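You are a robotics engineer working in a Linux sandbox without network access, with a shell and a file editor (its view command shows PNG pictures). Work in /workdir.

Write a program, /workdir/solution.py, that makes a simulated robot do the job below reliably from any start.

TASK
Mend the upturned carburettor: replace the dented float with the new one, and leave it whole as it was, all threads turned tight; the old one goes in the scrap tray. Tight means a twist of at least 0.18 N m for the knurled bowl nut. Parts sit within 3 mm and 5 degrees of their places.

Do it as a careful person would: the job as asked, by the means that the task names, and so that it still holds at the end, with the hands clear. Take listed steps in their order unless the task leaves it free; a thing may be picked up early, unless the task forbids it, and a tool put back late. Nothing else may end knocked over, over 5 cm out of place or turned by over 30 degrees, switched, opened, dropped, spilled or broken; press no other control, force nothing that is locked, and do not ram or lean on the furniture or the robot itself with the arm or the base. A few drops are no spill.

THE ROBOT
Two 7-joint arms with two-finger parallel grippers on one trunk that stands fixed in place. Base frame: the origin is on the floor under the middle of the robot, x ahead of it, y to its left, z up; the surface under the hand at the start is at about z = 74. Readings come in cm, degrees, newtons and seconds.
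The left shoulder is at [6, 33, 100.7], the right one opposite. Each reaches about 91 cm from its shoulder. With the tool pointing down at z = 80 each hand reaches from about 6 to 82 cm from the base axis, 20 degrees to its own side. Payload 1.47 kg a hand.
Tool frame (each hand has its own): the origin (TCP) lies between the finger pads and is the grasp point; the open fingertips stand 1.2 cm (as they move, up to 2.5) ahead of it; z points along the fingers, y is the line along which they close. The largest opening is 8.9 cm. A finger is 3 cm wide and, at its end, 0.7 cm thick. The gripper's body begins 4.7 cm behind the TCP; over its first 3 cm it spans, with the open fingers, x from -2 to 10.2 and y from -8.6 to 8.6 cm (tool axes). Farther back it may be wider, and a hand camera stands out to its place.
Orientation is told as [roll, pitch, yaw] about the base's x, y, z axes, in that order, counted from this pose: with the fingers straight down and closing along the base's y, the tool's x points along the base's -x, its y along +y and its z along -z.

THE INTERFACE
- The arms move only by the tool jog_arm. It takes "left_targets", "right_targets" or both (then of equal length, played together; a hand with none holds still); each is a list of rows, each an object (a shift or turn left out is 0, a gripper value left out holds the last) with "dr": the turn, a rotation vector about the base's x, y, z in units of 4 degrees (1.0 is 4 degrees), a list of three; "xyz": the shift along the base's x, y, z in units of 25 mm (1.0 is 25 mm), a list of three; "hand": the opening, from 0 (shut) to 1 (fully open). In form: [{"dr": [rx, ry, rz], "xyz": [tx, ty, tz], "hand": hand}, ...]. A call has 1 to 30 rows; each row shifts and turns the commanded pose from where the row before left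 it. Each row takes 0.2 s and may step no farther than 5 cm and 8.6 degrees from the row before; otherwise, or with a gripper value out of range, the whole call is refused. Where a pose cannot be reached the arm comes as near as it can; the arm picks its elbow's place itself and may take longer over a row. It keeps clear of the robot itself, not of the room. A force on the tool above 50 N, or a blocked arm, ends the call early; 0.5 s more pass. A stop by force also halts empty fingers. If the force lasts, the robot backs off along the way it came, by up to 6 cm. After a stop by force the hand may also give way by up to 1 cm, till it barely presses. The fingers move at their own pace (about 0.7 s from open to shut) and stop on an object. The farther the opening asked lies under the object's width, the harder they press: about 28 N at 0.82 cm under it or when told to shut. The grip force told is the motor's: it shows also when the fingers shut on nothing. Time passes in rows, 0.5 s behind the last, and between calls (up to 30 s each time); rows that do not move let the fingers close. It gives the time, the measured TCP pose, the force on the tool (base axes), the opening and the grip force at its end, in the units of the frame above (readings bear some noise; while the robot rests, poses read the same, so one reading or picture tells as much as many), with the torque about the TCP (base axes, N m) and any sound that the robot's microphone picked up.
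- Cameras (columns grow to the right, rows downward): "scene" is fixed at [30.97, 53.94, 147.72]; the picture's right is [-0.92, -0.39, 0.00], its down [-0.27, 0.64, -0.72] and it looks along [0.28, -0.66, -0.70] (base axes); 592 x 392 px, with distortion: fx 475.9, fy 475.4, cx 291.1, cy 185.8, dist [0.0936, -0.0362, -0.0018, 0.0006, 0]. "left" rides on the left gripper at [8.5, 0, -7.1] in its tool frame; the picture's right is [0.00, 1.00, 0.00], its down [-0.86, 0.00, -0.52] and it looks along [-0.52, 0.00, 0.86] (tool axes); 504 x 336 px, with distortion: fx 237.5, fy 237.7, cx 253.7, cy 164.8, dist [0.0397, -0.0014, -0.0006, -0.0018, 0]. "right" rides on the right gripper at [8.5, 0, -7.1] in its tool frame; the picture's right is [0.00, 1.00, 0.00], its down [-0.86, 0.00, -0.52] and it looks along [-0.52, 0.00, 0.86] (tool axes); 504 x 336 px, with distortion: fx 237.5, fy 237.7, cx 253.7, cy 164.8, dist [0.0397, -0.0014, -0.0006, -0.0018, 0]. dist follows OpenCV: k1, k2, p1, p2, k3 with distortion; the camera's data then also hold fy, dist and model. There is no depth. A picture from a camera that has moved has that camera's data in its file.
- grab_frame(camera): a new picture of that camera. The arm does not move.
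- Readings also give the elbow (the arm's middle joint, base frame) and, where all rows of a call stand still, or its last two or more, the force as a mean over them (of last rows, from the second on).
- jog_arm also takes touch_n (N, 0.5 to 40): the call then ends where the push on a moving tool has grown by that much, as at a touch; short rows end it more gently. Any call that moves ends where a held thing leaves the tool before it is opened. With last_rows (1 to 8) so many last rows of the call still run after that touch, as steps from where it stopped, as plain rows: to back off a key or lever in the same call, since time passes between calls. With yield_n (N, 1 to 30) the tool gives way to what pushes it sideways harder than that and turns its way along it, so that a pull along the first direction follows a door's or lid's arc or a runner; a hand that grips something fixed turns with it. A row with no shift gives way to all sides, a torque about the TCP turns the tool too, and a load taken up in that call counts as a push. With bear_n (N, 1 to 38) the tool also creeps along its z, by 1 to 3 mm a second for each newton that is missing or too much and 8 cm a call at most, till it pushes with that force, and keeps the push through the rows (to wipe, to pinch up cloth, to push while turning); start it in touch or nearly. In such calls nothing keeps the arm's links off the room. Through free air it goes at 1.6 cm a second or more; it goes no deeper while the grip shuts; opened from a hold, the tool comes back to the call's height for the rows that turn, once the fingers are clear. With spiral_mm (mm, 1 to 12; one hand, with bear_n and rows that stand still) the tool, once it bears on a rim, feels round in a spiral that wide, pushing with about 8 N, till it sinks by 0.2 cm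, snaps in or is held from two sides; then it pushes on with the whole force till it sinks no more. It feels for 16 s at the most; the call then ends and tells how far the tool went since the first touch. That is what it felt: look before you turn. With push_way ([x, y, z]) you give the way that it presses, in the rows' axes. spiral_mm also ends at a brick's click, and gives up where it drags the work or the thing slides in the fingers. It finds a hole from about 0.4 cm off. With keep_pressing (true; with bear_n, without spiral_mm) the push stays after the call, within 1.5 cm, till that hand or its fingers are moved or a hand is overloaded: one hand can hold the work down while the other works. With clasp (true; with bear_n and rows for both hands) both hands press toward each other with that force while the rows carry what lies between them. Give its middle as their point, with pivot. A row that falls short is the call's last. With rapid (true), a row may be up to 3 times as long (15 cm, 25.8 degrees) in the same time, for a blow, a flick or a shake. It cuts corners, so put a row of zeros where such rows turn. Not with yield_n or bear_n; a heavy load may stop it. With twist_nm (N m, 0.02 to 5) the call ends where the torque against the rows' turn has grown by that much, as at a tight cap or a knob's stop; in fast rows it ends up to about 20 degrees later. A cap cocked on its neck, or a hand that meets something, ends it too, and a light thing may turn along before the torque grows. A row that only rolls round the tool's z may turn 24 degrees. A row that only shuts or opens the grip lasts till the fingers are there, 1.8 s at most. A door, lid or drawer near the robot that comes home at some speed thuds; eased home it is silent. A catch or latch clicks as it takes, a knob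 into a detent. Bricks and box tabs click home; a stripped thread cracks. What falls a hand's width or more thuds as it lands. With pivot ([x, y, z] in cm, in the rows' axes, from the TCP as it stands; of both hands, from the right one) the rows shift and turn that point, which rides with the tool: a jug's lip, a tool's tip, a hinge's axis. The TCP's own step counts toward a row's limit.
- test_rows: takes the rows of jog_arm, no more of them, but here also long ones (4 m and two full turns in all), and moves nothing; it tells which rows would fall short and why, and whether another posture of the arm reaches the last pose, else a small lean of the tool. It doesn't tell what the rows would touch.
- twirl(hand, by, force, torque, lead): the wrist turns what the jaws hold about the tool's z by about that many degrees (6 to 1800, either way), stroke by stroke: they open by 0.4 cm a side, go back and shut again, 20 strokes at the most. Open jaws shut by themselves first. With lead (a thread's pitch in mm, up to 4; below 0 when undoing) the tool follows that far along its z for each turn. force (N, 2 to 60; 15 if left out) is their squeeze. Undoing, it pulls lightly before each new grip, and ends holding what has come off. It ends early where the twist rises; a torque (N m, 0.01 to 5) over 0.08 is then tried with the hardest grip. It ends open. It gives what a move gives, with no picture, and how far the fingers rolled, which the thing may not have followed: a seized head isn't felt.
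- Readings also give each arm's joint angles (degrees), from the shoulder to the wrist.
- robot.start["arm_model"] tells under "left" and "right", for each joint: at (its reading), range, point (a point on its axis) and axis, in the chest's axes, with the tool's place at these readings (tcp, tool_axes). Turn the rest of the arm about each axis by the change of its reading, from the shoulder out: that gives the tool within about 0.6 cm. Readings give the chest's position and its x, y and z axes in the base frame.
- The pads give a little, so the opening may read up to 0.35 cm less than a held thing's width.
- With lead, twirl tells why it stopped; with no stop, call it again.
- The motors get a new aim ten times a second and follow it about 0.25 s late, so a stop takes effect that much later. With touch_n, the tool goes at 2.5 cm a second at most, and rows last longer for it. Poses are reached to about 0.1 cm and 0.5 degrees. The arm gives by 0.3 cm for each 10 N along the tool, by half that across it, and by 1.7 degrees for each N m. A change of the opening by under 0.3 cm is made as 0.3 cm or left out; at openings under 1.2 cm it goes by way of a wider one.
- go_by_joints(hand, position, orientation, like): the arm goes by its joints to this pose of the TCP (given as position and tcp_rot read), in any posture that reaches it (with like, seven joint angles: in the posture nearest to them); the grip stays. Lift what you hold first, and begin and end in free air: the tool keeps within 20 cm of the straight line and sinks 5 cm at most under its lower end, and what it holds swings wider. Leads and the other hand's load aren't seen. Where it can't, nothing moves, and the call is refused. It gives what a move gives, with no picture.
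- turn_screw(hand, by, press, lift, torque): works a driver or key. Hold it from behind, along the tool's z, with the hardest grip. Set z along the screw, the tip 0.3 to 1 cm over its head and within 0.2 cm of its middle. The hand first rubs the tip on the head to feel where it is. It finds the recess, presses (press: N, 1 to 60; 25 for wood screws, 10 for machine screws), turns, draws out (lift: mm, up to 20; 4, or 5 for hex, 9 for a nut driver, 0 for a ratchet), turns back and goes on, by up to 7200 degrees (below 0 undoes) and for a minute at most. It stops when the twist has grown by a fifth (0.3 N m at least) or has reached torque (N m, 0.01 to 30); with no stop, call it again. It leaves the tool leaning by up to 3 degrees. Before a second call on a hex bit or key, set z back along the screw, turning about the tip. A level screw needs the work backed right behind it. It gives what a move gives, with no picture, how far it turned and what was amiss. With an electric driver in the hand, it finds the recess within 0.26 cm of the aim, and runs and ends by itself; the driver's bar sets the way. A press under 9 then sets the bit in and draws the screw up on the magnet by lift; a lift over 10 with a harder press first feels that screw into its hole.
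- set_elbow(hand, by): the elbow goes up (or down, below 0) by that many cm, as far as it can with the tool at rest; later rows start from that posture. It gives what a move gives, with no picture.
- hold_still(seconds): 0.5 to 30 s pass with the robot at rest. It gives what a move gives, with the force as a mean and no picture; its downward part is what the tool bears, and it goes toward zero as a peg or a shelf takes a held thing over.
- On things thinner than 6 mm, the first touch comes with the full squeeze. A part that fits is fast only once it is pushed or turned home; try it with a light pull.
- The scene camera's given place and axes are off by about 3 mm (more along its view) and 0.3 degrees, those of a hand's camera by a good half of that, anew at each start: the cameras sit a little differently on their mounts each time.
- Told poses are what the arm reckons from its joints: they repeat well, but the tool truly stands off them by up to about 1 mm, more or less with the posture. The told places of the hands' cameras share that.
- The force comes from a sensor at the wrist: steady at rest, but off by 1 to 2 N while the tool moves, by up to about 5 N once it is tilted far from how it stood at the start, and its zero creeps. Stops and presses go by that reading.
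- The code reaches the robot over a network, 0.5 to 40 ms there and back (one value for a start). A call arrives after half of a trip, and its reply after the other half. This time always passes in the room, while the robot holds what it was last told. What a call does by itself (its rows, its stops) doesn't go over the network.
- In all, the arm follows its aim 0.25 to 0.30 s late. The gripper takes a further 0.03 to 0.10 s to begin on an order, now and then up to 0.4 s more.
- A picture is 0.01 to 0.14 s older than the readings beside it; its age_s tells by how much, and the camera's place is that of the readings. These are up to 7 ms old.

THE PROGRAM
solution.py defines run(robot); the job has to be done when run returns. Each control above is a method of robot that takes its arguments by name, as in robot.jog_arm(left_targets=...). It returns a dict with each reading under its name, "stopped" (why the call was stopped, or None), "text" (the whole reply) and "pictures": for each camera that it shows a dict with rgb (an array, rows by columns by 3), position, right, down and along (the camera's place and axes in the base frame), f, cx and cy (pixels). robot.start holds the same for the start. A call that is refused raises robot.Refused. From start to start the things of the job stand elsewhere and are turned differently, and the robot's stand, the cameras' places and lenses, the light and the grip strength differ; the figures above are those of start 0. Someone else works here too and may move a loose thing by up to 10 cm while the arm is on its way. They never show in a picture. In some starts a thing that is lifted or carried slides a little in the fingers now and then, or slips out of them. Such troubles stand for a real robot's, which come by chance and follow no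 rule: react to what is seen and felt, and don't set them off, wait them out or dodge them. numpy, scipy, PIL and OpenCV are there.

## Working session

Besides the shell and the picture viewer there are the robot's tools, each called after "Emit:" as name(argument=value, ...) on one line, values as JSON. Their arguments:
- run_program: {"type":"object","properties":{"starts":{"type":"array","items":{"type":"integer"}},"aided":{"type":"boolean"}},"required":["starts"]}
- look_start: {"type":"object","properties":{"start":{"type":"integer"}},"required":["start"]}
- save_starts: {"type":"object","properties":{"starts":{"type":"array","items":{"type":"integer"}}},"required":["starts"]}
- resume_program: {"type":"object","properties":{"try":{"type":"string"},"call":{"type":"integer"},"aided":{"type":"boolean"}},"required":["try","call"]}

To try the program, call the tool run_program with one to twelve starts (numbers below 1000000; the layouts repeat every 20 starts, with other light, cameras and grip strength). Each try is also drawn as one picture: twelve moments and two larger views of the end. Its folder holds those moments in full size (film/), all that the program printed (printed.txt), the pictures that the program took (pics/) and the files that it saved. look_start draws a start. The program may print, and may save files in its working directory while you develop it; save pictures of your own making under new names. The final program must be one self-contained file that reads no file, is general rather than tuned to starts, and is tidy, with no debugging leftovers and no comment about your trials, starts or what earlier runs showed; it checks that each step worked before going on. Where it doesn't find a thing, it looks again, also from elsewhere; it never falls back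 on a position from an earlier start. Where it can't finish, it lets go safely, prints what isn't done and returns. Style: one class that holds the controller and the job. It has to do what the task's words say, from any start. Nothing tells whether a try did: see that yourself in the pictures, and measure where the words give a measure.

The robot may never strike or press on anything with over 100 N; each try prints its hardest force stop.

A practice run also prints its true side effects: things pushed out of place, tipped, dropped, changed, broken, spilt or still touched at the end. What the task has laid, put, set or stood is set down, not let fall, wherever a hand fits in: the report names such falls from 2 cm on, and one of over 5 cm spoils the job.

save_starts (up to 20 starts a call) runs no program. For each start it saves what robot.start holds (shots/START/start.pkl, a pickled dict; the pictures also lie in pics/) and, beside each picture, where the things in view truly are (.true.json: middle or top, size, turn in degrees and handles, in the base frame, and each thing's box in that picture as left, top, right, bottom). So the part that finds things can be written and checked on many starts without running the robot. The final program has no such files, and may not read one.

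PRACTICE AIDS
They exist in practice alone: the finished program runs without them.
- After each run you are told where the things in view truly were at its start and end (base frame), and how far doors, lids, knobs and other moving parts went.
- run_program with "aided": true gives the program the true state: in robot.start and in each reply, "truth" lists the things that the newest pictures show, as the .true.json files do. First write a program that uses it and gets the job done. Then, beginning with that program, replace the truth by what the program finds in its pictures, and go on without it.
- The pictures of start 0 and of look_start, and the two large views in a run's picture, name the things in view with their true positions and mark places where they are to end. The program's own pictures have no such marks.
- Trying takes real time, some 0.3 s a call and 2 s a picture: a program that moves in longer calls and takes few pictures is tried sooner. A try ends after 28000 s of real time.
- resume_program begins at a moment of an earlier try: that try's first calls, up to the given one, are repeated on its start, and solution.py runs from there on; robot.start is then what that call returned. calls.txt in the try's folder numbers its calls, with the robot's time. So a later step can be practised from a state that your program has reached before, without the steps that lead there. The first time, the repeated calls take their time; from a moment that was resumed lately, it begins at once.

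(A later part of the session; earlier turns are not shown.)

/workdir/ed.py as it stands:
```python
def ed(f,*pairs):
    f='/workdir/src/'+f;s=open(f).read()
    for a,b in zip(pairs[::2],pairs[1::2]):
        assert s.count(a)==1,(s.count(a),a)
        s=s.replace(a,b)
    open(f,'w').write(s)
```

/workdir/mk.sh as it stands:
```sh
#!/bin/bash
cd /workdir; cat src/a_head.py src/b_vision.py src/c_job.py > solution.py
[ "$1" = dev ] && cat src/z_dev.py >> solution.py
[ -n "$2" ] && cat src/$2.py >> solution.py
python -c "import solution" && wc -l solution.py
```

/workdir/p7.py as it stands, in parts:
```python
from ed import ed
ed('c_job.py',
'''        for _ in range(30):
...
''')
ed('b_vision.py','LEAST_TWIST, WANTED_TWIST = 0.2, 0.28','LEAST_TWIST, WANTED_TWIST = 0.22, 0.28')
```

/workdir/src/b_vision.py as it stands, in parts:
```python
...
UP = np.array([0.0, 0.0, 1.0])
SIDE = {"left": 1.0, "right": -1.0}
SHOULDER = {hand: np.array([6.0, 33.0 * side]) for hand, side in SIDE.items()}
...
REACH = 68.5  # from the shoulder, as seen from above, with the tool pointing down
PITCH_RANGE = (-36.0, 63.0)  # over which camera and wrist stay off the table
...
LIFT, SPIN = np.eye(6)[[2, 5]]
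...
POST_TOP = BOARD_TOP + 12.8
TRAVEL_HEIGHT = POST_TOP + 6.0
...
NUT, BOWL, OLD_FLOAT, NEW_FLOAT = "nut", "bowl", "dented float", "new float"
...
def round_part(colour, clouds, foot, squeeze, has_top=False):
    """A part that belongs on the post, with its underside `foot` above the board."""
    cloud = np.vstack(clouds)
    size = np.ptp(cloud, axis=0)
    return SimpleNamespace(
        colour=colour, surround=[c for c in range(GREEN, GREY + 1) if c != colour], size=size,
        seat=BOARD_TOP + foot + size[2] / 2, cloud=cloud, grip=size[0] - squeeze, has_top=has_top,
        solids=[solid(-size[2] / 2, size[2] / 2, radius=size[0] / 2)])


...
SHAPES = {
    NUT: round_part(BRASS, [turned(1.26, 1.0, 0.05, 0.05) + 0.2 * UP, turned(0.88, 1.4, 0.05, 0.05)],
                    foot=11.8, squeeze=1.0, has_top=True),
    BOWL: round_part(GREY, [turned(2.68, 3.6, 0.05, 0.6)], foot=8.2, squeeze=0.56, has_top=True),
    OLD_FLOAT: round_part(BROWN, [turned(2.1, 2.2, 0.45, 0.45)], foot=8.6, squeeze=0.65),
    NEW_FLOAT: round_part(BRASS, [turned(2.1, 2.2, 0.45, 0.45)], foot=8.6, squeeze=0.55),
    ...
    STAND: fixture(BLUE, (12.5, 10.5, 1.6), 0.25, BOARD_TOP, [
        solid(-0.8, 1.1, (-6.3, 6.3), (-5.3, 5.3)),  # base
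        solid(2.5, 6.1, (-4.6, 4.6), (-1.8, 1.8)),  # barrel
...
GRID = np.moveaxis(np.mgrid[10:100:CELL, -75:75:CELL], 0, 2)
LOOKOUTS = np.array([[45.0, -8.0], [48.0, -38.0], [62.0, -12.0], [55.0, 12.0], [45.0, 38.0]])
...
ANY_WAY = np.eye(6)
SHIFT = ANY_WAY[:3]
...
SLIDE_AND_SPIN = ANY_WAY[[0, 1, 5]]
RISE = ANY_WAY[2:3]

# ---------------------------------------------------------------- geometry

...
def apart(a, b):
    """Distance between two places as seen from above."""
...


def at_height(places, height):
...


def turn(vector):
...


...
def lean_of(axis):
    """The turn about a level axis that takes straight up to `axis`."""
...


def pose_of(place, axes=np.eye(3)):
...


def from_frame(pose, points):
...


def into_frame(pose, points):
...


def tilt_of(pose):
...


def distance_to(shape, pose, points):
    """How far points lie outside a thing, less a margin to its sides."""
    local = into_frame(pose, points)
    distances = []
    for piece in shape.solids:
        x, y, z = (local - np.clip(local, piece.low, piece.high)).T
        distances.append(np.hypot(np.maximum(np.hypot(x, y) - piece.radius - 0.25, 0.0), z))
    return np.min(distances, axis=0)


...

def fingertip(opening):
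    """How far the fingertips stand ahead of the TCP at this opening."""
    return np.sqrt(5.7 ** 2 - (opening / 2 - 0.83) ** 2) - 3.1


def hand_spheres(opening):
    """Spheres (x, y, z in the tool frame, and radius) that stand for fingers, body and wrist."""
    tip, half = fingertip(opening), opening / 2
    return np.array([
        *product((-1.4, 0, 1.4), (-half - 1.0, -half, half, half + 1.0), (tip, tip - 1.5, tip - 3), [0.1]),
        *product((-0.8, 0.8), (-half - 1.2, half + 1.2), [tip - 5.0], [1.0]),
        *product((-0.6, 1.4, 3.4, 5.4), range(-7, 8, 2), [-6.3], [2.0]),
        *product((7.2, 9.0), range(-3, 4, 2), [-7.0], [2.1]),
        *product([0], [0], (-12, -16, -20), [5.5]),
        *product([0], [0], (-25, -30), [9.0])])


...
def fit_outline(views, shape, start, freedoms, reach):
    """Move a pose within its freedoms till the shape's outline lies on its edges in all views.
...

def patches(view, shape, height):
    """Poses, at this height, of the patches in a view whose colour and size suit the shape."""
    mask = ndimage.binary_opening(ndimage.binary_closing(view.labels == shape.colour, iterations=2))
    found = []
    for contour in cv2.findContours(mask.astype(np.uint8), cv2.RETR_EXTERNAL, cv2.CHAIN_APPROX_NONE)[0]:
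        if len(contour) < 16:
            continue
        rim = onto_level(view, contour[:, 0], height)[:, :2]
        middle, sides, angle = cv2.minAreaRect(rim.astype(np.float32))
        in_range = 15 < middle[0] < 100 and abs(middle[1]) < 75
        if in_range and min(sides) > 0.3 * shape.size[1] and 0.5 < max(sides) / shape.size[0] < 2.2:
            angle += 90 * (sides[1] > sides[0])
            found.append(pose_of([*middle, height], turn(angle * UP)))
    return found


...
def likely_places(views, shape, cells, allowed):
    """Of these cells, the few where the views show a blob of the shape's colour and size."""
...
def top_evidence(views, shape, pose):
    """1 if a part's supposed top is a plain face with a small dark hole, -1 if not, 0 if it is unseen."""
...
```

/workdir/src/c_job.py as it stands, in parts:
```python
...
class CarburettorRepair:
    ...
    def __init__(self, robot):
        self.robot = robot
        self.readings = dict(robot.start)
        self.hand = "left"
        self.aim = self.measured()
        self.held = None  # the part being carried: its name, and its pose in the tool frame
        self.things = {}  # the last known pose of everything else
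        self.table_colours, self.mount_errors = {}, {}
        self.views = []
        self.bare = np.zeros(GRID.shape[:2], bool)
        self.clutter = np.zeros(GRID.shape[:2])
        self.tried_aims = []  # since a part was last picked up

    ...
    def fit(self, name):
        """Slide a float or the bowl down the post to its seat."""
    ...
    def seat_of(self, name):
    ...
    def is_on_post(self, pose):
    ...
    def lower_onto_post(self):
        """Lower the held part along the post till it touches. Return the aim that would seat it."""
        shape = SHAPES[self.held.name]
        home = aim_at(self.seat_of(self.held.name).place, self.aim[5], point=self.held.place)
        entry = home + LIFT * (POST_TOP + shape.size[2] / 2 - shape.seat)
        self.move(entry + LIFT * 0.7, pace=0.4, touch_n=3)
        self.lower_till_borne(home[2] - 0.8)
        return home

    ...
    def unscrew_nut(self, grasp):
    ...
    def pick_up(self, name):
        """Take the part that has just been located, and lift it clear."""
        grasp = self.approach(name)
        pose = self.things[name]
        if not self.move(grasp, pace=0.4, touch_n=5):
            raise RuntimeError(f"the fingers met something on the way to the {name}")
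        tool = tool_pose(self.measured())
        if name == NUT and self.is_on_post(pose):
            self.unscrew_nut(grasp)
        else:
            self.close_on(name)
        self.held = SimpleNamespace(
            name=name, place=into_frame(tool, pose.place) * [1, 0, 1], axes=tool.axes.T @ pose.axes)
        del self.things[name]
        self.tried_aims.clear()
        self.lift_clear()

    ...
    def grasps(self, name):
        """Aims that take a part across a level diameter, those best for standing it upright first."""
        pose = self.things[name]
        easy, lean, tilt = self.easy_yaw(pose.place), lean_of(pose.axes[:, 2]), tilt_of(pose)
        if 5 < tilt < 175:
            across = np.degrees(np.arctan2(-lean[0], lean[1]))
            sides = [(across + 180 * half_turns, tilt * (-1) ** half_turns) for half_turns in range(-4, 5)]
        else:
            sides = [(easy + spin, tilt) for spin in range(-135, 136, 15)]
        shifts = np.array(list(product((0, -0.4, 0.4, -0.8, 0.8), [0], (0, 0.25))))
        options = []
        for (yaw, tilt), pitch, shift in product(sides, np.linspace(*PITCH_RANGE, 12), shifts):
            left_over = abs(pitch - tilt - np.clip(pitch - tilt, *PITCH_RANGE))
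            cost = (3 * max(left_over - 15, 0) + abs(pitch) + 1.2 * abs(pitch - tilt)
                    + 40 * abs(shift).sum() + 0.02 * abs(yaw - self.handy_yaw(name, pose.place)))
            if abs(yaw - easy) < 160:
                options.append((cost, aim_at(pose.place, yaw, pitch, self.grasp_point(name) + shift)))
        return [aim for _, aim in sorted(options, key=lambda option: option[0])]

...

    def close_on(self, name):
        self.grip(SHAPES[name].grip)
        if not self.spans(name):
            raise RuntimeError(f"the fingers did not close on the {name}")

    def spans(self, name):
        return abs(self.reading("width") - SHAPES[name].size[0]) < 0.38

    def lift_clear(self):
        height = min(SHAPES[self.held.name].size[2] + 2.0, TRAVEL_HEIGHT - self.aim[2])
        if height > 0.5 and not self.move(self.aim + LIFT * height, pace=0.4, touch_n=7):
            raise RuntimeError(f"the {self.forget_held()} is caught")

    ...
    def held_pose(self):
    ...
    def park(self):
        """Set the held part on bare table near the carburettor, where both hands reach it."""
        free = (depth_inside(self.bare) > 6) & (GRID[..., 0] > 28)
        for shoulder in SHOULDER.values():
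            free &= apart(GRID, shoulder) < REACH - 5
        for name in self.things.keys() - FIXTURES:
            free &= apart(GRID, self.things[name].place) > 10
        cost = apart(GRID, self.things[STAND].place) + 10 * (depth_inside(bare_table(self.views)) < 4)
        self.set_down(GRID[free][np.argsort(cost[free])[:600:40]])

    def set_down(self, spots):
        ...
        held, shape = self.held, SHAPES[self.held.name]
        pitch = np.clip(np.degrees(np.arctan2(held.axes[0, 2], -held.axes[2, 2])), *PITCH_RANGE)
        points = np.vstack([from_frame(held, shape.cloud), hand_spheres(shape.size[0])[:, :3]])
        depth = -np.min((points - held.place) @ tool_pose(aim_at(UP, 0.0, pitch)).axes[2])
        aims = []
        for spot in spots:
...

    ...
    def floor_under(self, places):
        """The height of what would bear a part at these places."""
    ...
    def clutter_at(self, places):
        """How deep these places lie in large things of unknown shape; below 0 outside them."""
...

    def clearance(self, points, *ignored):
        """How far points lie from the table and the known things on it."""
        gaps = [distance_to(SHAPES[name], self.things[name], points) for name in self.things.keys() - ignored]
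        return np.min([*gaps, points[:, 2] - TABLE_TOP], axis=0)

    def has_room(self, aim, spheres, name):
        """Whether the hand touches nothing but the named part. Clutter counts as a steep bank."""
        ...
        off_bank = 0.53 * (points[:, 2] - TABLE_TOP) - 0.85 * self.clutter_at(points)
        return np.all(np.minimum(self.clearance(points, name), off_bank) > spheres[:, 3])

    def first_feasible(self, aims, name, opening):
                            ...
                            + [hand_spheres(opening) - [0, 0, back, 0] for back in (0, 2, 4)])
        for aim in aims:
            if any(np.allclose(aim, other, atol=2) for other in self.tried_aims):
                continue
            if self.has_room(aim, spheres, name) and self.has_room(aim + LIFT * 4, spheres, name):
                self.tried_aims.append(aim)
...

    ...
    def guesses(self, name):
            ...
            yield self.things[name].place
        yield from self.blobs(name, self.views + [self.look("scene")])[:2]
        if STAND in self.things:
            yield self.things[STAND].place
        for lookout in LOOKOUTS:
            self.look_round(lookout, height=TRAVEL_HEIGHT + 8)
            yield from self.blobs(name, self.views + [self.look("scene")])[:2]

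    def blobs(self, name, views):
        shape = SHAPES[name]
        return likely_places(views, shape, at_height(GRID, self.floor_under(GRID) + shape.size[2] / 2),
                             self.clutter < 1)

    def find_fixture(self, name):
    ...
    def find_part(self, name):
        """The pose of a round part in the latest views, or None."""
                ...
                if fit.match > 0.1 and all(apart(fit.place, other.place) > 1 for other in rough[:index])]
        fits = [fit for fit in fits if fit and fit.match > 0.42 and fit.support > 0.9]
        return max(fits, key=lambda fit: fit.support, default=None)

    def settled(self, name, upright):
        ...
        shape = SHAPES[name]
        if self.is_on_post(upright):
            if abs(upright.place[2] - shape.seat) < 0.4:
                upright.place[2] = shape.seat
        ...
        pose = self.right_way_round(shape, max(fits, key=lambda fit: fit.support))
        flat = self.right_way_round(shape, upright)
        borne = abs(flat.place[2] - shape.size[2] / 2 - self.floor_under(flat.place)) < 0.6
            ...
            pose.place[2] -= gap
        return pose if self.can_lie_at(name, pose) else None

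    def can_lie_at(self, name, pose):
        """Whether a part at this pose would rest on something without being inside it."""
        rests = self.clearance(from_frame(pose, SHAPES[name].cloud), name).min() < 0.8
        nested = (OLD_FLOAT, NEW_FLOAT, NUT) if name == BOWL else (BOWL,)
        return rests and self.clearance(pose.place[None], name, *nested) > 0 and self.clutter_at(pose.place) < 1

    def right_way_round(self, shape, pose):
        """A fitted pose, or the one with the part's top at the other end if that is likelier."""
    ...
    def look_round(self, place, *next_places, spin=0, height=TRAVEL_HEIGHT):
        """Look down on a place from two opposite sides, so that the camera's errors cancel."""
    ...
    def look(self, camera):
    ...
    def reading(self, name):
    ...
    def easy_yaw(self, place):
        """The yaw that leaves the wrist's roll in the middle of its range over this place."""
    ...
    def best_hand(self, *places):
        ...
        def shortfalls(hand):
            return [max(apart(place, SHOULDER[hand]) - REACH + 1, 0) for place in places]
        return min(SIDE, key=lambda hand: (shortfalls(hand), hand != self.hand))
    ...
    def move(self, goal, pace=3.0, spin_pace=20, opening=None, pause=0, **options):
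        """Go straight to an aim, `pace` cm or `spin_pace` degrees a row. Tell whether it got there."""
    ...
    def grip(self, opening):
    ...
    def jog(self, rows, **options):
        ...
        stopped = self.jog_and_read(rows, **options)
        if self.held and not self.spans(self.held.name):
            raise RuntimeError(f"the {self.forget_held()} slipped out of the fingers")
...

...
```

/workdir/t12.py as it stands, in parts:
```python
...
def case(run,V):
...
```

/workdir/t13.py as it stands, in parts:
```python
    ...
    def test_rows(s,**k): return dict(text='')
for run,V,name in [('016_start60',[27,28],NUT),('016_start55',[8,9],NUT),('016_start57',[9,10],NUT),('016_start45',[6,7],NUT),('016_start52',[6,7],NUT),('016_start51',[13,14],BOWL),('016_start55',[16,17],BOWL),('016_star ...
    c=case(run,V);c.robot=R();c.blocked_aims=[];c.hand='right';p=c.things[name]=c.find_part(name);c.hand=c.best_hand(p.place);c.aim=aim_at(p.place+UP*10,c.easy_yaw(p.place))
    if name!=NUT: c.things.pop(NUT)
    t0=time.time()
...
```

View /workdir/v/a.png

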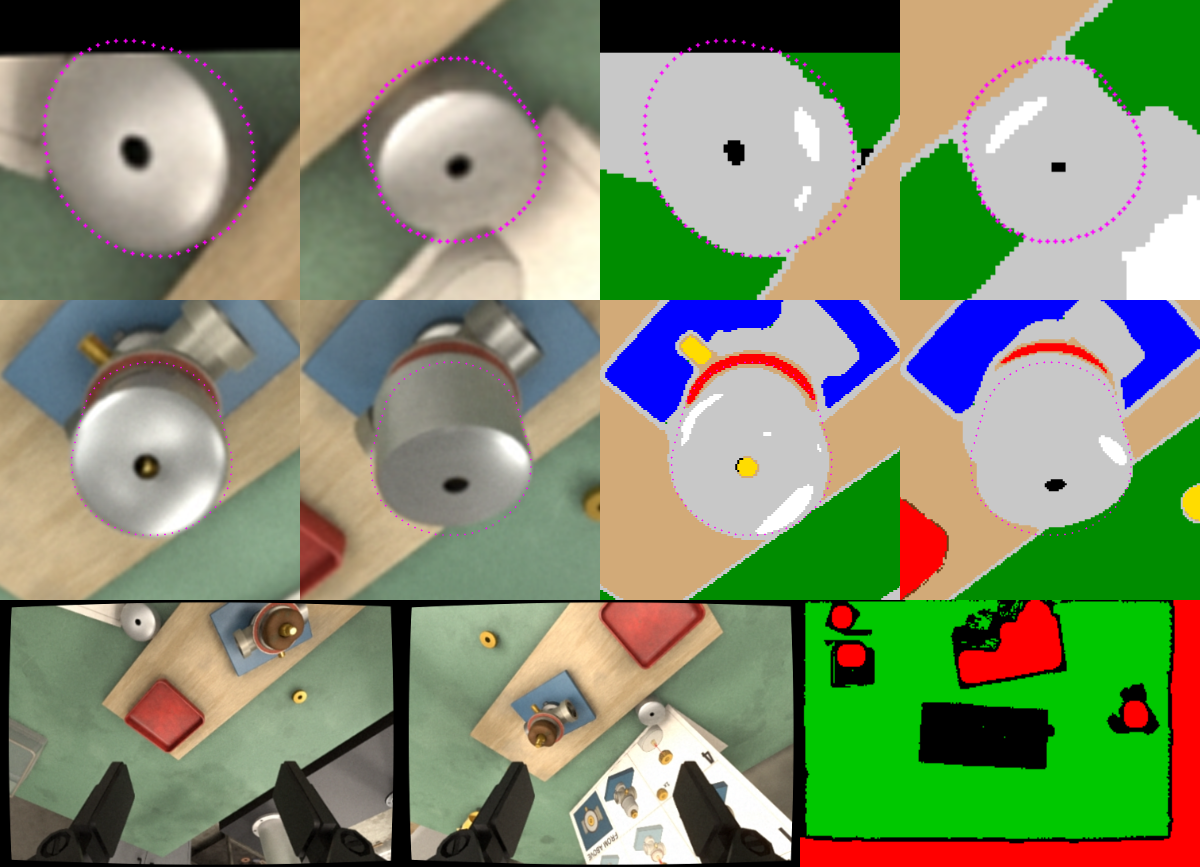

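```bash
cd /workdir; cat > p8.py <<'E'
from ed import ed
ed('b_vision.py',
'grip=size[0] - squeeze','squeeze=squeeze',
'(-6.3, 6.3), (-5.3, 5.3)','(-6.4, 6.4), (-5.4, 5.4)',
'*product((-1.4, 0, 1.4), (-half - 1.0','*product((-1.5, 0, 1.5), (-half - 1.0',
'''def fingertip(opening):''','''def overreach(hand, places):
    """How far places lie beyond a hand's range, which ends short of the other arm."""
    return np.maximum(apart(places, SHOULDER[hand]) - REACH, -SIDE[hand] * places[..., 1] - 22)


def fingertip(opening):''')
ed('c_job.py',
'''        if self.is_on_post(upright):
''','''        if self.is_on_post(upright) and upright.match > LEAST_MATCH:
''',
'fit.match > 0.42 and fit.support > 0.9','fit.match > LEAST_MATCH and fit.support > LEAST_SUPPORT',
'''        return pose if self.can_lie_at(name, pose) else None

    def can_lie_at(self, name, pose):
        """Whether a part at this pose would rest on something without being inside it."""
        rests = self.clearance(from_frame(pose, SHAPES[name].cloud), name).min() < 0.8
        nested = (OLD_FLOAT, NEW_FLOAT, NUT) if name == BOWL else (BOWL,)
        return rests and self.clearance(pose.place[None], name, *nested) > 0 and self.clutter_at(pose.place) < 1
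''','''        gaps = self.clearance(from_frame(pose, shape.cloud), name)
        rests_in_the_open = gaps.min() < 0.8 and np.median(gaps) > 0 and self.clutter_at(foot) < 1
        return pose if rests_in_the_open else None
''',
'''    def clearance(self, points, *ignored):
        """How far points lie from the table and the known things on it."""''',
'''    def clearance(self, points, ignored):
        """How far points lie from the table and the known things on it, but for one."""''',
'self.things.keys() - ignored]','self.things.keys() - {ignored}]',
'''        yield from self.blobs(name, self.views + [self.look("scene")])[:2]
        if STAND in self.things:
            yield self.things[STAND].place
        for lookout in LOOKOUTS:
            self.look_round(lookout, height=TRAVEL_HEIGHT + 8)
            yield from self.blobs(name, self.views + [self.look("scene")])[:2]

    def blobs(self, name, views):
        shape = SHAPES[name]
        return likely_places(views, shape, at_height(GRID, self.floor_under(GRID) + shape.size[2] / 2),
                             self.clutter < 1)
''','''        yield from self.sightings(name)
        if STAND in self.things:
            yield self.things[STAND].place
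        for lookout in LOOKOUTS:
            self.look_round(lookout, height=TRAVEL_HEIGHT + 8)
            yield from self.sightings(name)

    def sightings(self, name):
        return [*self.blobs(name, self.views)[:2], *self.blobs(name, [self.look("scene")])[:1]]

    def blobs(self, name, views):
        """Places within reach where these views show something like the named thing."""
        shape = SHAPES[name]
        allowed = (self.clutter < 1) & np.any([overreach(hand, GRID) < 8 for hand in SIDE], axis=0)
        return likely_places(views, shape, at_height(GRID, self.floor_under(GRID) + shape.size[2] / 2), allowed)
''',
'''        for shoulder in SHOULDER.values():
            free &= apart(GRID, shoulder) < REACH - 5
''','''        for hand in SIDE:
            free &= overreach(hand, GRID) < -5
''',
'[max(apart(place, SHOULDER[hand]) - REACH + 1, 0) for place in places]','[max(overreach(hand, place), -1) for place in places]',
'atol=2)','atol=0.3)',
'''        if name == NUT and self.is_on_post(pose):
            self.unscrew_nut(grasp)
        else:
            self.close_on(name)
        self.held = SimpleNamespace(
            name=name, place=into_frame(tool, pose.place) * [1, 0, 1], axes=tool.axes.T @ pose.axes)
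''','''        axes = tool.axes.T @ pose.axes
        by_faces = abs(axes[1, 2]) > 0.7
        if name == NUT and self.is_on_post(pose):
            self.unscrew_nut(grasp)
        else:
            self.close_on(name, by_faces)
        self.held = SimpleNamespace(name=name, place=into_frame(tool, pose.place) * [1, 0, 1], axes=axes,
                                    by_faces=by_faces, width=self.reading("width"))
''',
'''        """Aims that take a part across a level diameter, those best for standing it upright first."""
        pose = self.things[name]
        easy, lean, tilt = self.easy_yaw(pose.place), lean_of(pose.axes[:, 2]), tilt_of(pose)
        if 5 < tilt < 175:
            across = np.degrees(np.arctan2(-lean[0], lean[1]))
            sides = [(across + 180 * half_turns, tilt * (-1) ** half_turns) for half_turns in range(-4, 5)]
        else:
            sides = [(easy + spin, tilt) for spin in range(-135, 136, 15)]
        shifts = np.array(list(product((0, -0.4, 0.4, -0.8, 0.8), [0], (0, 0.25))))
''','''        """Aims that take a part across a level diameter, those best for standing it upright first.

        A part on its edge may also be taken by its faces, which counts as bad as holding it upside down.
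        """
        pose = self.things[name]
        easy, lean, tilt = self.easy_yaw(pose.place), lean_of(pose.axes[:, 2]), tilt_of(pose)
        across = np.degrees(np.arctan2(-lean[0], lean[1]))
        if 5 < tilt < 175:
            sides = [(across + 180 * half_turns, tilt * (-1) ** half_turns) for half_turns in range(-4, 5)]
        else:
            sides = [(easy + spin, tilt) for spin in range(-150, 151, 15)]
        if 60 < tilt < 120:
            sides += [(yaw + 90, 180) for yaw, _ in sides]
        shifts = np.array(list(product(np.linspace(-1.1, 1.1, 7), [0], (0, 0.25))))
''',
'''    def close_on(self, name):
        self.grip(SHAPES[name].grip)
        if not self.spans(name):
            raise RuntimeError(f"the fingers did not close on the {name}")

    def spans(self, name):
        return abs(self.reading("width") - SHAPES[name].size[0]) < 0.38
''','''    def close_on(self, name, by_faces=False):
        width = SHAPES[name].size[2 if by_faces else 0]
        self.grip(width - SHAPES[name].squeeze)
        if abs(self.reading("width") - width) > 0.7 * SHAPES[name].squeeze:
            raise RuntimeError(f"the fingers did not close on the {name}")
''',
'''        if self.held and not self.spans(self.held.name):''','''        if self.held and self.reading("width") < self.held.width - 0.3:''',
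'''        pitch = np.clip(np.degrees(np.arctan2(held.axes[0, 2], -held.axes[2, 2])), *PITCH_RANGE)
''','''        tilt = np.degrees(np.arctan2(held.axes[0, 2], -held.axes[2, 2]))
        pitch = 0.0 if held.by_faces else np.clip(tilt, *PITCH_RANGE)
''',
'''  # the part being carried: its name, and its pose in the tool frame''','''  # the part being carried: its name, its pose in the tool frame, and the grip''',
'self.move(entry + LIFT * 0.7, pace=0.4, touch_n=3)','self.move(entry + LIFT * 0.7, pace=0.5, touch_n=3)')
ed('b_vision.py','''RISE = ANY_WAY[2:3]
''','''RISE = ANY_WAY[2:3]
LEAST_MATCH, LEAST_SUPPORT = 0.4, 0.9  # for a fit to count as a part
''')
E
python p8.py; sed -i "s/c.blocked_aims=\[\]/c.tried_aims=[]/; s/('016_start49',\[8,9\],NUT)\]/('016_start49',[8,9],NUT),('022_start62',[72,73],NUT),('022_start66',[36,37],BOWL),('022_start67',[42,43],NUT),('022_start68',[53,54],NUT),('022_start71',[18,19],OLD_FLOAT)]/; s/if name!=NUT: c.things.pop(NUT)/if name!=NUT and '016' in run: c.things.pop(NUT)/" t13.py; python t13.py
```

```text
016_start60 nut [-1.58 -4.72  1.8 ] 0 right (array([  61.46,   -9.22,   80.58,    0.  ,    0.  , -230.79]), array([-1.1, -0. ,  0. ])) 0.5s
016_start55 nut [-2.94 -8.29 -0.1 ] 0 left (array([ 63.11,  10.37,  78.68,   0.  ,   0.  , 188.39]), array([0., 0., 0.])) 0.2s
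016_start57 nut [28.15 -9.1  -1.23] 103 left (array([ 71.74,  28.74,  77.55,   0.  ,  54.  , 188.02]), array([-1.1,  0. ,  0. ])) 0.1s
016_start45 nut [ 1.96  0.98 11.9 ] 58 right (array([ 52.73,   4.11,  90.26,   0.  , -36.  , -87.83]), array([ 0., -0.,  0.])) 0.0s
016_start52 nut [-1.6  -0.95 11.66] 0 right (array([ 55.49, -13.96,  90.44,   0.  ,   0.  , -38.96]), array([0., 0., 0.])) 0.1s
016_start51 bowl [ 0.83 -0.22 10.07] 25 right (array([  52.94,   -6.44,   87.47,    0.  ,    0.  , -117.84]), array([ 0.,  0., -0.])) 0.0s
016_start55 bowl [-0.67 -0.59 10.15] 24 left (array([ 56.09,  13.84,  87.5 ,   0.  , -18.  , 124.95]), array([-0.,  0., -0.])) 0.0s
016_start58 bowl [-1.2  -0.79 10.25] 31 right (array([ 58.24,   0.73,  87.55,   0.  ,  27.  , -57.18]), array([-0., -0.,  0.])) 0.0s
016_start46 bowl [ 0.21  0.83 10.11] 25 right (array([  48.85,   -2.31,   87.46,    0.  ,   18.  , -206.17]), array([ 0., -0., -0.])) 0.0s
016_start56 dented float [-2.64 -4.35  2.2 ] 0 right (array([  60.98,   -9.64,   80.71,    0.  ,    0.  , -201.48]), array([-0.73,  0.  ,  0.25])) 0.3s
016_start49 nut [ 0.83 -7.99 -0.1 ] 180 left (array([ 70.29,   4.72,  78.68,   0.  ,   0.  , 186.26]), array([0., 0., 0.])) 1.1s
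022_start62 nut [7.15 4.58 0.61] 112 right there is no room or reach to handle the nut 0.6s
022_start66 bowl [-0.04  0.09  9.84] 180 right (array([  49.32,   -3.3 ,   86.8 ,    0.  ,   63.  , -145.56]), array([-0., -0., -0.])) 0.2s
022_start67 nut [-7.73  0.18 -0.1 ] 0 right (array([  58.66,   -8.41,   78.68,    0.  ,    0.  , -259.27]), array([-0.73,  0.  ,  0.  ])) 0.3s
022_start68 nut [ 9.54 -0.92  0.45] 66 left there is no room or reach to handle the nut 0.4s
022_start71 dented float [-1.24 10.12 -0.5 ] 91 right (array([  41.48,   -7.38,   77.27,    0.  ,   45.  , -182.34]), array([ 0., -0.,  0.])) 0.3s
```

```bash
cd /workdir; cat > p9.py <<'E'
from ed import ed
ed('b_vision.py','def distance_to(shape, pose, points):','def distance_to(shape, pose, points, margin):','piece.radius - 0.25','piece.radius - margin')
ed('c_job.py','def clearance(self, points, ignored):','def clearance(self, points, ignored, margin=0.25):',
'''        gaps = [distance_to(SHAPES[name], self.things[name], points) for name in self.things.keys() - {ignored}]''',
'''        gaps = [distance_to(SHAPES[name], pose, points, margin)
                for name, pose in self.things.items() if name != ignored]''',
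'def has_room(self, aim, spheres, name):','def has_room(self, aim, spheres, name, margin):',
'self.clearance(points, name), off','self.clearance(points, name, margin), off',
'''        for aim in aims:
''','''        for margin, aim in product((0.25, -0.1), aims):
''',
'if self.has_room(aim, spheres, name) and self.has_room(aim + LIFT * 4, spheres, name):',
'if all(self.has_room(aim + LIFT * height, spheres, name, margin) for height in (0, 4)):')
E
python p9.py; python t13.py | tail -5; python - <<'E'
from t12 import *
for V in ([34,35],[36,37],[43,44],[55,56]):
    c=case('022_start66',V);sh=SHAPES[BOWL]
    u=fit_outline(c.views,sh,c.seat_of(BOWL),SHIFT,1.5);print(V,u.place,u.match,u.support,top_evidence(c.views,sh,u))
    L=[np.eye(3)]+[turn(UP * way) @ turn([tilt, 0, 0]) for tilt, ways in ((45, 360), (90, 180)) for way in range(0, ways, 45)];L+=[l@turn([180,0,0]) for l in L]
    F=[fit_outline(c.views,sh,pose_of(u.place,l),ANY_WAY,1.) for l in L]
    for f in sorted(F,key=lambda f:-f.support)[:4]+F[:1]: print('  ',f.place,round(tilt_of(f)),round(f.match,2),round(f.support,2),top_evidence(c.views,sh,f))
    p=c.find_part(BOWL);print(p and tilt_of(p))
E
```

```text
022_start62 nut [7.15 4.58 0.61] 112 right (array([  54.2 ,   11.17,   79.53,    0.  ,   54.  , -293.79]), array([-1.1 ,  0.  ,  0.25])) 0.3s
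022_start66 bowl [-0.04  0.09  9.84] 180 right (array([  49.32,   -3.3 ,   86.8 ,    0.  ,   63.  , -145.56]), array([-0., -0., -0.])) 0.1s
022_start67 nut [-7.73  0.18 -0.1 ] 0 right (array([  58.66,   -8.41,   78.68,    0.  ,    0.  , -259.27]), array([-0.73,  0.  ,  0.  ])) 0.2s
022_start68 nut [ 9.54 -0.92  0.45] 66 left (array([ 64.64,   9.34,  79.34,   0.  ,   9.  , 267.16]), array([0.73, 0.  , 0.25])) 0.3s
022_start71 dented float [-1.24 10.12 -0.5 ] 91 right (array([  41.48,   -7.38,   77.27,    0.  ,   45.  , -182.34]), array([ 0., -0.,  0.])) 0.1s
[34, 35] [49.91 -2.88 86.83] 0.4148585832172864 1.0202412668606868 -1
   [49.9  -2.83 86.86] 8 0.53 1.15 1
   [49.9  -2.81 86.87] 8 0.53 1.15 1
   [49.89 -2.81 86.87] 9 0.52 1.14 1
   [49.89 -2.82 86.88] 9 0.51 1.12 1
   [49.9  -2.83 86.86] 8 0.53 1.15 1
5.729577951308213e-06
[36, 37] [49.89 -2.9  86.82] 0.39233928375460914 1.0254188684699548 -1
   [49.88 -2.83 86.87] 11 0.54 1.17 1
   [49.89 -2.83 86.86] 10 0.52 1.15 1
   [49.88 -2.84 86.86] 10 0.51 1.15 1
   [49.88 -2.83 86.86] 10 0.54 1.15 1
   [49.89 -2.83 86.86] 10 0.52 1.15 1
179.99999427042206
[43, 44] [49.68 -2.74 86.78] 0.41069281801730734 0.861670685845199 -1
   [49.75 -2.66 86.93] 18 0.68 1.41 1
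   [49.75 -2.66 86.93] 18 0.68 1.4 1
   [49.75 -2.67 86.93] 17 0.66 1.39 1
   [49.75 -2.67 86.93] 18 0.66 1.37 1
   [49.75 -2.67 86.93] 18 0.66 1.37 1
None
[55, 56] [49.86 -2.78 86.97] 0.3669688528191534 0.794605868611458 -1
   [49.87 -2.75 87.02] 19 0.69 1.39 1
   [49.87 -2.76 87.02] 19 0.69 1.37 1
   [49.87 -2.75 87.03] 19 0.67 1.36 1
   [49.87 -2.76 87.02] 19 0.66 1.36 1
   [49.87 -2.76 87.02] 19 0.66 1.36 1
19.378525715439128
```

```bash
cd /workdir; cat > p10.py <<'E'
from ed import ed
ed('b_vision.py','''LEAST_MATCH, LEAST_SUPPORT = 0.4, 0.9  # for a fit to count as a part
''','','''def patches(''','''def is_convincing(fit):
    return fit is not None and fit.match > 0.4 and fit.support > 0.9


def patches(''')
ed('c_job.py','''        fits = [fit for fit in fits if fit and fit.match > LEAST_MATCH and fit.support > LEAST_SUPPORT]
        return max(fits, key''','''        return max(filter(is_convincing, fits), key''',
'''        if self.is_on_post(upright) and upright.match > LEAST_MATCH:''','''        on_post = self.is_on_post(upright)
        if on_post and is_convincing(upright):''',
'flat = self.right_way_round(shape, upright)','flat = upright if on_post else self.right_way_round(shape, upright)',
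'''        height = min(SHAPES[self.held.name].size[2] + 2.0, TRAVEL_HEIGHT - self.aim[2])
        if height > 0.5 and not''','''        """Lift the held part gently, till it is out of any nook or over the post."""
        thickness = SHAPES[self.held.name].size[2]
        height = min(thickness + 2.0, POST_TOP + 1.0 + thickness / 2 - self.held_pose().place[2])
        if height > 0.6 and not''')
E
python p10.py; python t13.py | cut -c1-150 | tail -12; ./mk.sh dev
```

```text
016_start52 nut [-1.6  -0.95 11.66] 0 right (array([ 55.49, -13.96,  90.44,   0.  ,   0.  , -38.96]), array([0., 0., 0.])) 0.1s
016_start51 bowl [ 0.83 -0.22 10.07] 25 right (array([  52.94,   -6.44,   87.47,    0.  ,    0.  , -117.84]), array([ 0.,  0., -0.])) 0.0s
016_start55 bowl [-0.67 -0.59 10.15] 24 left (array([ 56.09,  13.84,  87.5 ,   0.  , -18.  , 124.95]), array([-0.,  0., -0.])) 0.0s
016_start58 bowl [-1.2  -0.79 10.25] 31 right (array([ 58.24,   0.73,  87.55,   0.  ,  27.  , -57.18]), array([-0., -0.,  0.])) 0.0s
016_start46 bowl [ 0.21  0.83 10.11] 25 right (array([  48.85,   -2.31,   87.46,    0.  ,   18.  , -206.17]), array([ 0., -0., -0.])) 0.0s
016_start56 dented float [-2.64 -4.35  2.2 ] 0 right (array([  60.98,   -9.64,   80.71,    0.  ,    0.  , -201.48]), array([-0.73,  0.  ,  0.25])) 0.3
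016_start49 nut [ 0.83 -7.99 -0.1 ] 180 left (array([ 70.29,   4.72,  78.68,   0.  ,   0.  , 186.26]), array([0., 0., 0.])) 1.2s
022_start62 nut [7.15 4.58 0.61] 112 right (array([  54.2 ,   11.17,   79.53,    0.  ,   54.  , -293.79]), array([-1.1 ,  0.  ,  0.25])) 0.5s
022_start66 bowl [-0.04  0.1  10.22] 0 right (array([  49.89,   -2.9 ,   87.61,    0.  ,    0.  , -145.56]), array([ 0.,  0., -0.])) 0.1s
022_start67 nut [-7.73  0.18 -0.1 ] 0 right (array([  58.66,   -8.41,   78.68,    0.  ,    0.  , -259.27]), array([-0.73,  0.  ,  0.  ])) 0.2s
022_start68 nut [ 9.54 -0.92  0.45] 66 left (array([ 64.64,   9.34,  79.34,   0.  ,   9.  , 267.16]), array([0.73, 0.  , 0.25])) 0.5s
022_start71 dented float [-1.24 10.12 -0.5 ] 91 right (array([  41.48,   -7.38,   77.27,    0.  ,   45.  , -182.34]), array([ 0., -0.,  0.])) 0.3s
1214 solution.py
```

Emit:
run_program(starts=[121,122,123,124,128,130,134,139,133,135,126,131])

```text
start 121: the program ran to its end; ended at 571 s after 307 calls; force stops 0; side effects: none; picture: runs/023_start121/film.png
truly, at the start (base frame, cm): upturned carburettor middle [60.9, -11.8, 82.2], turned -76.0 degrees; new float middle [64.5, 0.5, 76.9], turned -16.0 degrees; float bowl middle [60.9, -11.8, 85.8], turned -76.0 degrees; knurled bowl nut middle [60.9, -11.8, 88.3], turned -76.0 degrees; scrap tray top [59.4, 10.8, 76.2], turned -86.0 degrees; scrap tray middle [59.4, 10.8, 77.1], turned -86.0 degrees
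truly, at the end (base frame, cm): upturned carburettor middle [61.0, -11.8, 82.2], turned -76.0 degrees; float bowl middle [61.0, -11.8, 85.8], turned -78.0 degrees; knurled bowl nut middle [61.0, -11.8, 88.3], turned 121.0 degrees; dented float middle [59.6, 10.9, 77.3], turned -63.0 degrees; scrap tray top [59.5, 10.8, 76.2], turned -86.0 degrees
The carburettor is mended.

start 122: the program ran to its end; ended at 491 s after 268 calls; force stops 0; side effects: none; picture: runs/023_start122/film.png
truly, at the start (base frame, cm): upturned carburettor middle [57.5, 2.3, 82.2], turned -97.0 degrees; new float middle [62.9, -14.0, 76.9], turned 42.0 degrees; float bowl middle [57.5, 2.3, 85.8], turned -97.0 degrees; knurled bowl nut middle [57.5, 2.3, 88.3], turned -97.0 degrees; scrap tray top [59.7, 16.8, 76.2], turned -94.0 degrees; scrap tray middle [59.7, 16.8, 77.1], turned -94.0 degrees; carburettor board middle [59.1, 0.0, 74.9], turned -94.0 degrees
truly, at the end (base frame, cm): upturned carburettor middle [57.5, 2.3, 82.2], turned -97.0 degrees; float bowl middle [57.5, 2.3, 85.8], turned -100.0 degrees; knurled bowl nut middle [57.5, 2.3, 88.3], turned 122.0 degrees; dented float middle [59.7, 16.8, 77.3], turned -104.0 degrees; scrap tray top [59.7, 16.8, 76.2], turned -94.0 degrees
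The carburettor is mended.

start 123: the program ran to its end; ended at 519 s after 269 calls; force stops 0; side effects: none; picture: runs/023_start123/film.png
truly, at the start (base frame, cm): upturned carburettor middle [60.6, -3.6, 82.2], turned -94.0 degrees; new float middle [72.1, -23.3, 76.9], turned -70.0 degrees; float bowl middle [60.6, -3.6, 85.8], turned -94.0 degrees; knurled bowl nut middle [60.6, -3.6, 88.3], turned -94.0 degrees; scrap tray top [57.8, 14.6, 76.2], turned -82.0 degrees; scrap tray middle [57.8, 14.6, 77.1], turned -82.0 degrees; carburettor board middle [60.6, -2.0, 74.9], turned -82.0 degrees
truly, at the end (base frame, cm): upturned carburettor middle [60.7, -3.6, 82.2], turned -94.0 degrees; float bowl middle [60.7, -3.6, 85.8], turned -99.0 degrees; knurled bowl nut middle [60.7, -3.6, 88.3], turned 129.0 degrees; dented float middle [57.8, 14.6, 77.3], turned -99.0 degrees; scrap tray top [57.8, 14.6, 76.2], turned -82.0 degrees
The carburettor is mended.

start 124: the program ran to its end; ended at 520 s after 289 calls; force stops 0; side effects: none; picture: runs/023_start124/film.png
truly, at the start (base frame, cm): upturned carburettor middle [52.9, -6.5, 82.2], turned -88.0 degrees; new float middle [51.1, -29.6, 76.0], turned 41.0 degrees; float bowl middle [52.9, -6.5, 85.8], turned -88.0 degrees; knurled bowl nut middle [52.9, -6.5, 88.3], turned -88.0 degrees; scrap tray top [53.1, 12.8, 76.2], turned -90.0 degrees; scrap tray middle [53.1, 12.8, 77.1], turned -90.0 degrees; carburettor board middle [53.5, -4.0, 74.9], turned -90.0 degrees
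truly, at the end (base frame, cm): upturned carburettor middle [52.9, -6.5, 82.2], turned -88.0 degrees; new float middle [52.9, -6.6, 85.5], turned 46.0 degrees; float bowl middle [52.9, -6.5, 85.8], turned -87.0 degrees; knurled bowl nut middle [52.9, -6.5, 88.3], turned 116.0 degrees; dented float middle [53.2, 12.9, 77.3], turned -86.0 degrees; scrap tray top [53.1, 12.8, 76.2], turned -90.0 degrees; scrap tray middle [53.1, 12.8, 77.1], turned -90.0 degrees
The carburettor is mended.

start 128: the program ran to its end; ended at 566 s after 306 calls; force stops 0; side effects: none; picture: runs/023_start128/film.png
truly, at the start (base frame, cm): upturned carburettor middle [62.5, 1.0, 82.2], turned -98.0 degrees; new float middle [70.7, -24.9, 76.1], turned 61.0 degrees; float bowl middle [62.5, 1.0, 85.8], turned -98.0 degrees; knurled bowl nut middle [62.5, 1.0, 88.3], turned -98.0 degrees; scrap tray top [61.6, 17.3, 76.2], turned -95.0 degrees
truly, at the end (base frame, cm): upturned carburettor middle [62.5, 1.0, 82.2], turned -98.0 degrees; float bowl middle [62.5, 1.1, 85.8], turned -89.0 degrees; knurled bowl nut middle [62.5, 1.0, 88.3], turned 99.0 degrees; dented float middle [61.6, 17.2, 77.3], turned -105.0 degrees; scrap tray top [61.6, 17.3, 76.2], turned -95.0 degrees
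The carburettor is mended.

start 130: the program ran to its end; ended at 558 s after 301 calls; force stops 0; side effects: none; picture: runs/023_start130/film.png
truly, at the start (base frame, cm): upturned carburettor middle [58.0, -3.3, 82.2], turned -80.0 degrees; new float middle [62.5, -25.8, 76.1], turned 4.0 degrees; float bowl middle [58.0, -3.3, 85.8], turned -80.0 degrees; knurled bowl nut middle [58.0, -3.3, 88.3], turned -80.0 degrees; scrap tray top [57.6, 16.8, 76.2], turned -95.0 degrees; scrap tray middle [57.6, 16.8, 77.1], turned -95.0 degrees; carburettor board middle [56.6, 0.0, 74.9], turned -95.0 degrees
truly, at the end (base frame, cm): upturned carburettor middle [58.0, -3.2, 82.2], turned -80.0 degrees; float bowl middle [58.1, -3.2, 85.8], turned -81.0 degrees; knurled bowl nut middle [58.0, -3.2, 88.3], turned 125.0 degrees; dented float middle [57.7, 16.9, 77.3], turned -83.0 degrees; scrap tray top [57.7, 16.8, 76.2], turned -95.0 degrees; yellow duster middle [60.9, -54.3, 76.2], its own corners [[66.8, -52.0, 74.5], [71.5, -58.4, 75.7], [55.9, -48.5, 78.3], [60.4, -45.3, 74.1]], 20% lying open; scrap tray middle [57.7, 16.8, 77.1], turned -95.0 degrees
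The carburettor is mended.

start 134: the program ran to its end; ended at 2417 s after 1212 calls; force stops 0; side effects: none; picture: runs/023_start134/film.png
truly, at the start (base frame, cm): upturned carburettor middle [66.9, 3.2, 82.2], turned -99.0 degrees; new float middle [66.8, -20.2, 76.1], turned 21.0 degrees; float bowl middle [66.9, 3.2, 85.8], turned -99.0 degrees; knurled bowl nut middle [66.9, 3.2, 88.3], turned -99.0 degrees; scrap tray top [64.6, 22.0, 76.2], turned -90.0 degrees
truly, at the end (base frame, cm): upturned carburettor middle [66.9, 3.2, 82.2], turned -99.0 degrees; float bowl middle [66.9, 3.2, 85.8], turned -97.0 degrees; knurled bowl nut middle [22.1, -2.9, 5.3], turned -77.0 degrees; dented float middle [64.7, 22.0, 77.3], turned -104.0 degrees; scrap tray top [64.6, 22.0, 76.2], turned -90.0 degrees
Trying to take the nut off: the nut slipped out of the fingers
Trying to fit the new float: the new float slipped out of the fingers
Trying to screw the nut on tight: the nut slipped out of the fingers
Trying to screw the nut on tight: the nut is nowhere to be seen
Trying to screw the nut on tight: the nut is nowhere to be seen
Trying to screw the nut on tight: the nut is nowhere to be seen
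Trying to screw the nut on tight: the nut is nowhere to be seen
Trying to screw the nut on tight: the nut is nowhere to be seen
Trying to screw the nut on tight: the nut is nowhere to be seen
Trying to screw the nut on tight: the nut is nowhere to be seen
Not done: screw the nut on tight; see that the dented float is still in the tray

start 139: the program ran to its end; ended at 516 s after 277 calls; force stops 0; side effects: none; picture: runs/023_start139/film.png
truly, at the start (base frame, cm): upturned carburettor middle [58.6, -9.3, 82.2], turned -106.0 degrees; new float middle [62.4, -33.8, 76.9], turned 14.0 degrees; float bowl middle [58.6, -9.3, 85.8], turned -106.0 degrees; knurled bowl nut middle [58.6, -9.3, 88.3], turned -106.0 degrees; scrap tray top [57.1, 6.9, 76.2], turned -94.0 degrees; scrap tray middle [57.1, 6.9, 77.1], turned -94.0 degrees; carburettor board middle [56.6, -9.9, 74.9], turned -94.0 degrees
truly, at the end (base frame, cm): upturned carburettor middle [58.4, -9.3, 82.2], turned -105.0 degrees; new float middle [58.4, -9.2, 85.5], turned 14.0 degrees; float bowl middle [58.4, -9.3, 85.8], turned -105.0 degrees; knurled bowl nut middle [58.4, -9.3, 88.3], turned 70.0 degrees; dented float middle [57.1, 6.9, 77.3], turned -117.0 degrees; scrap tray top [57.1, 6.9, 76.2], turned -94.0 degrees
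Trying to put the dented float in the scrap tray: the dented float slipped out of the fingers
The carburettor is mended.

start 133: the program ran to its end; ended at 507 s after 267 calls; force stops 0; side effects: none; picture: runs/023_start133/film.png
truly, at the start (base frame, cm): upturned carburettor middle [55.1, -4.6, 82.2], turned -72.0 degrees; new float middle [61.6, -15.6, 76.9], turned -141.0 degrees; float bowl middle [55.1, -4.6, 85.8], turned -72.0 degrees; knurled bowl nut middle [55.1, -4.6, 88.3], turned -72.0 degrees; scrap tray top [50.5, 15.4, 76.2], turned -79.0 degrees; scrap tray middle [50.5, 15.4, 77.1], turned -79.0 degrees
truly, at the end (base frame, cm): upturned carburettor middle [55.1, -4.6, 82.2], turned -72.0 degrees; new float middle [54.9, -4.6, 85.5], turned -143.0 degrees; float bowl middle [55.1, -4.7, 85.8], turned -70.0 degrees; knurled bowl nut middle [55.1, -4.6, 88.3], turned 148.0 degrees; dented float middle [50.4, 15.3, 77.3], turned -75.0 degrees; scrap tray top [50.4, 15.4, 76.2], turned -79.0 degrees; scrap tray middle [50.4, 15.4, 77.1], turned -79.0 degrees; yellow duster middle [60.9, -54.3, 76.2], its own corners [[66.8, -52.0, 74.5], [71.5, -58.4, 75.7], [55.9, -48.4, 78.3], [60.4, -45.3, 74.1]], 20% lying open
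The carburettor is mended.

start 135: the program ran to its end; ended at 578 s after 308 calls; force stops 0; side effects: none; picture: runs/023_start135/film.png
truly, at the start (base frame, cm): upturned carburettor middle [55.6, 14.8, 82.2], turned -101.0 degrees; new float middle [64.8, -13.0, 76.0], turned 144.0 degrees; float bowl middle [55.6, 14.8, 85.8], turned -101.0 degrees; knurled bowl nut middle [55.6, 14.8, 88.3], turned -101.0 degrees; scrap tray top [54.8, 29.0, 76.2], turned -89.0 degrees; scrap tray middle [54.8, 29.0, 77.1], turned -89.0 degrees; carburettor board middle [55.5, 12.3, 74.9], turned -89.0 degrees
truly, at the end (base frame, cm): upturned carburettor middle [55.6, 14.7, 82.2], turned -101.0 degrees; float bowl middle [55.5, 14.7, 85.8], turned -103.0 degrees; knurled bowl nut middle [55.6, 14.7, 88.3], turned 125.0 degrees; dented float middle [54.8, 29.0, 77.3], turned -105.0 degrees; scrap tray top [54.8, 29.0, 76.2], turned -89.0 degrees; scrap tray middle [54.8, 29.0, 77.1], turned -89.0 degrees
The carburettor is mended.

start 126: the program ran to its end; ended at 542 s after 287 calls; force stops 0; side effects: none; picture: runs/023_start126/film.png
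truly, at the start (base frame, cm): upturned carburettor middle [49.9, -2.7, 82.2], turned -100.0 degrees; new float middle [52.6, -23.4, 76.9], turned -156.0 degrees; float bowl middle [49.9, -2.7, 85.8], turned -100.0 degrees; knurled bowl nut middle [49.9, -2.7, 88.3], turned -100.0 degrees; scrap tray top [54.4, 16.7, 76.2], turned -102.0 degrees; scrap tray middle [54.4, 16.7, 77.1], turned -102.0 degrees; carburettor board middle [51.5, 0.1, 74.9], turned -102.0 degrees
truly, at the end (base frame, cm): upturned carburettor middle [49.9, -2.8, 82.2], turned -100.0 degrees; float bowl middle [49.9, -2.8, 85.8], turned -93.0 degrees; knurled bowl nut middle [49.9, -2.8, 88.3], turned 102.0 degrees; dented float middle [54.5, 16.6, 77.3], turned -99.0 degrees; scrap tray top [54.4, 16.6, 76.2], turned -102.0 degrees; scrap tray middle [54.4, 16.6, 77.1], turned -102.0 degrees
Trying to fit the new float: the new float is no longer where it was seen
The carburettor is mended.

start 131: the program ran to its end; ended at 535 s after 293 calls; force stops 0; side effects: none; picture: runs/023_start131/film.png
truly, at the start (base frame, cm): upturned carburettor middle [52.7, -7.3, 82.2], turned -97.0 degrees; new float middle [66.0, -24.1, 76.1], turned -148.0 degrees; float bowl middle [52.7, -7.3, 85.8], turned -97.0 degrees; knurled bowl nut middle [52.7, -7.3, 88.3], turned -97.0 degrees; scrap tray top [57.6, 8.5, 76.2], turned 88.0 degrees; scrap tray middle [57.6, 8.5, 77.1], turned 88.0 degrees; carburettor board middle [54.9, -0.2, 74.9], turned -90.0 degrees
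truly, at the end (base frame, cm): upturned carburettor middle [52.7, -7.3, 82.2], turned -97.0 degrees; new float middle [52.6, -7.4, 85.5], turned -165.0 degrees; float bowl middle [52.7, -7.4, 85.8], turned -99.0 degrees; knurled bowl nut middle [52.7, -7.3, 88.3], turned 122.0 degrees; dented float middle [57.6, 8.6, 77.3], turned -88.0 degrees; scrap tray top [57.6, 8.5, 76.2], turned 88.0 degrees; yellow duster middle [60.9, -54.3, 76.2], its own corners [[66.8, -52.0, 74.5], [71.5, -58.4, 75.7], [55.9, -48.4, 78.3], [60.4, -45.3, 74.1]], 20% lying open
The carburettor is mended.
```

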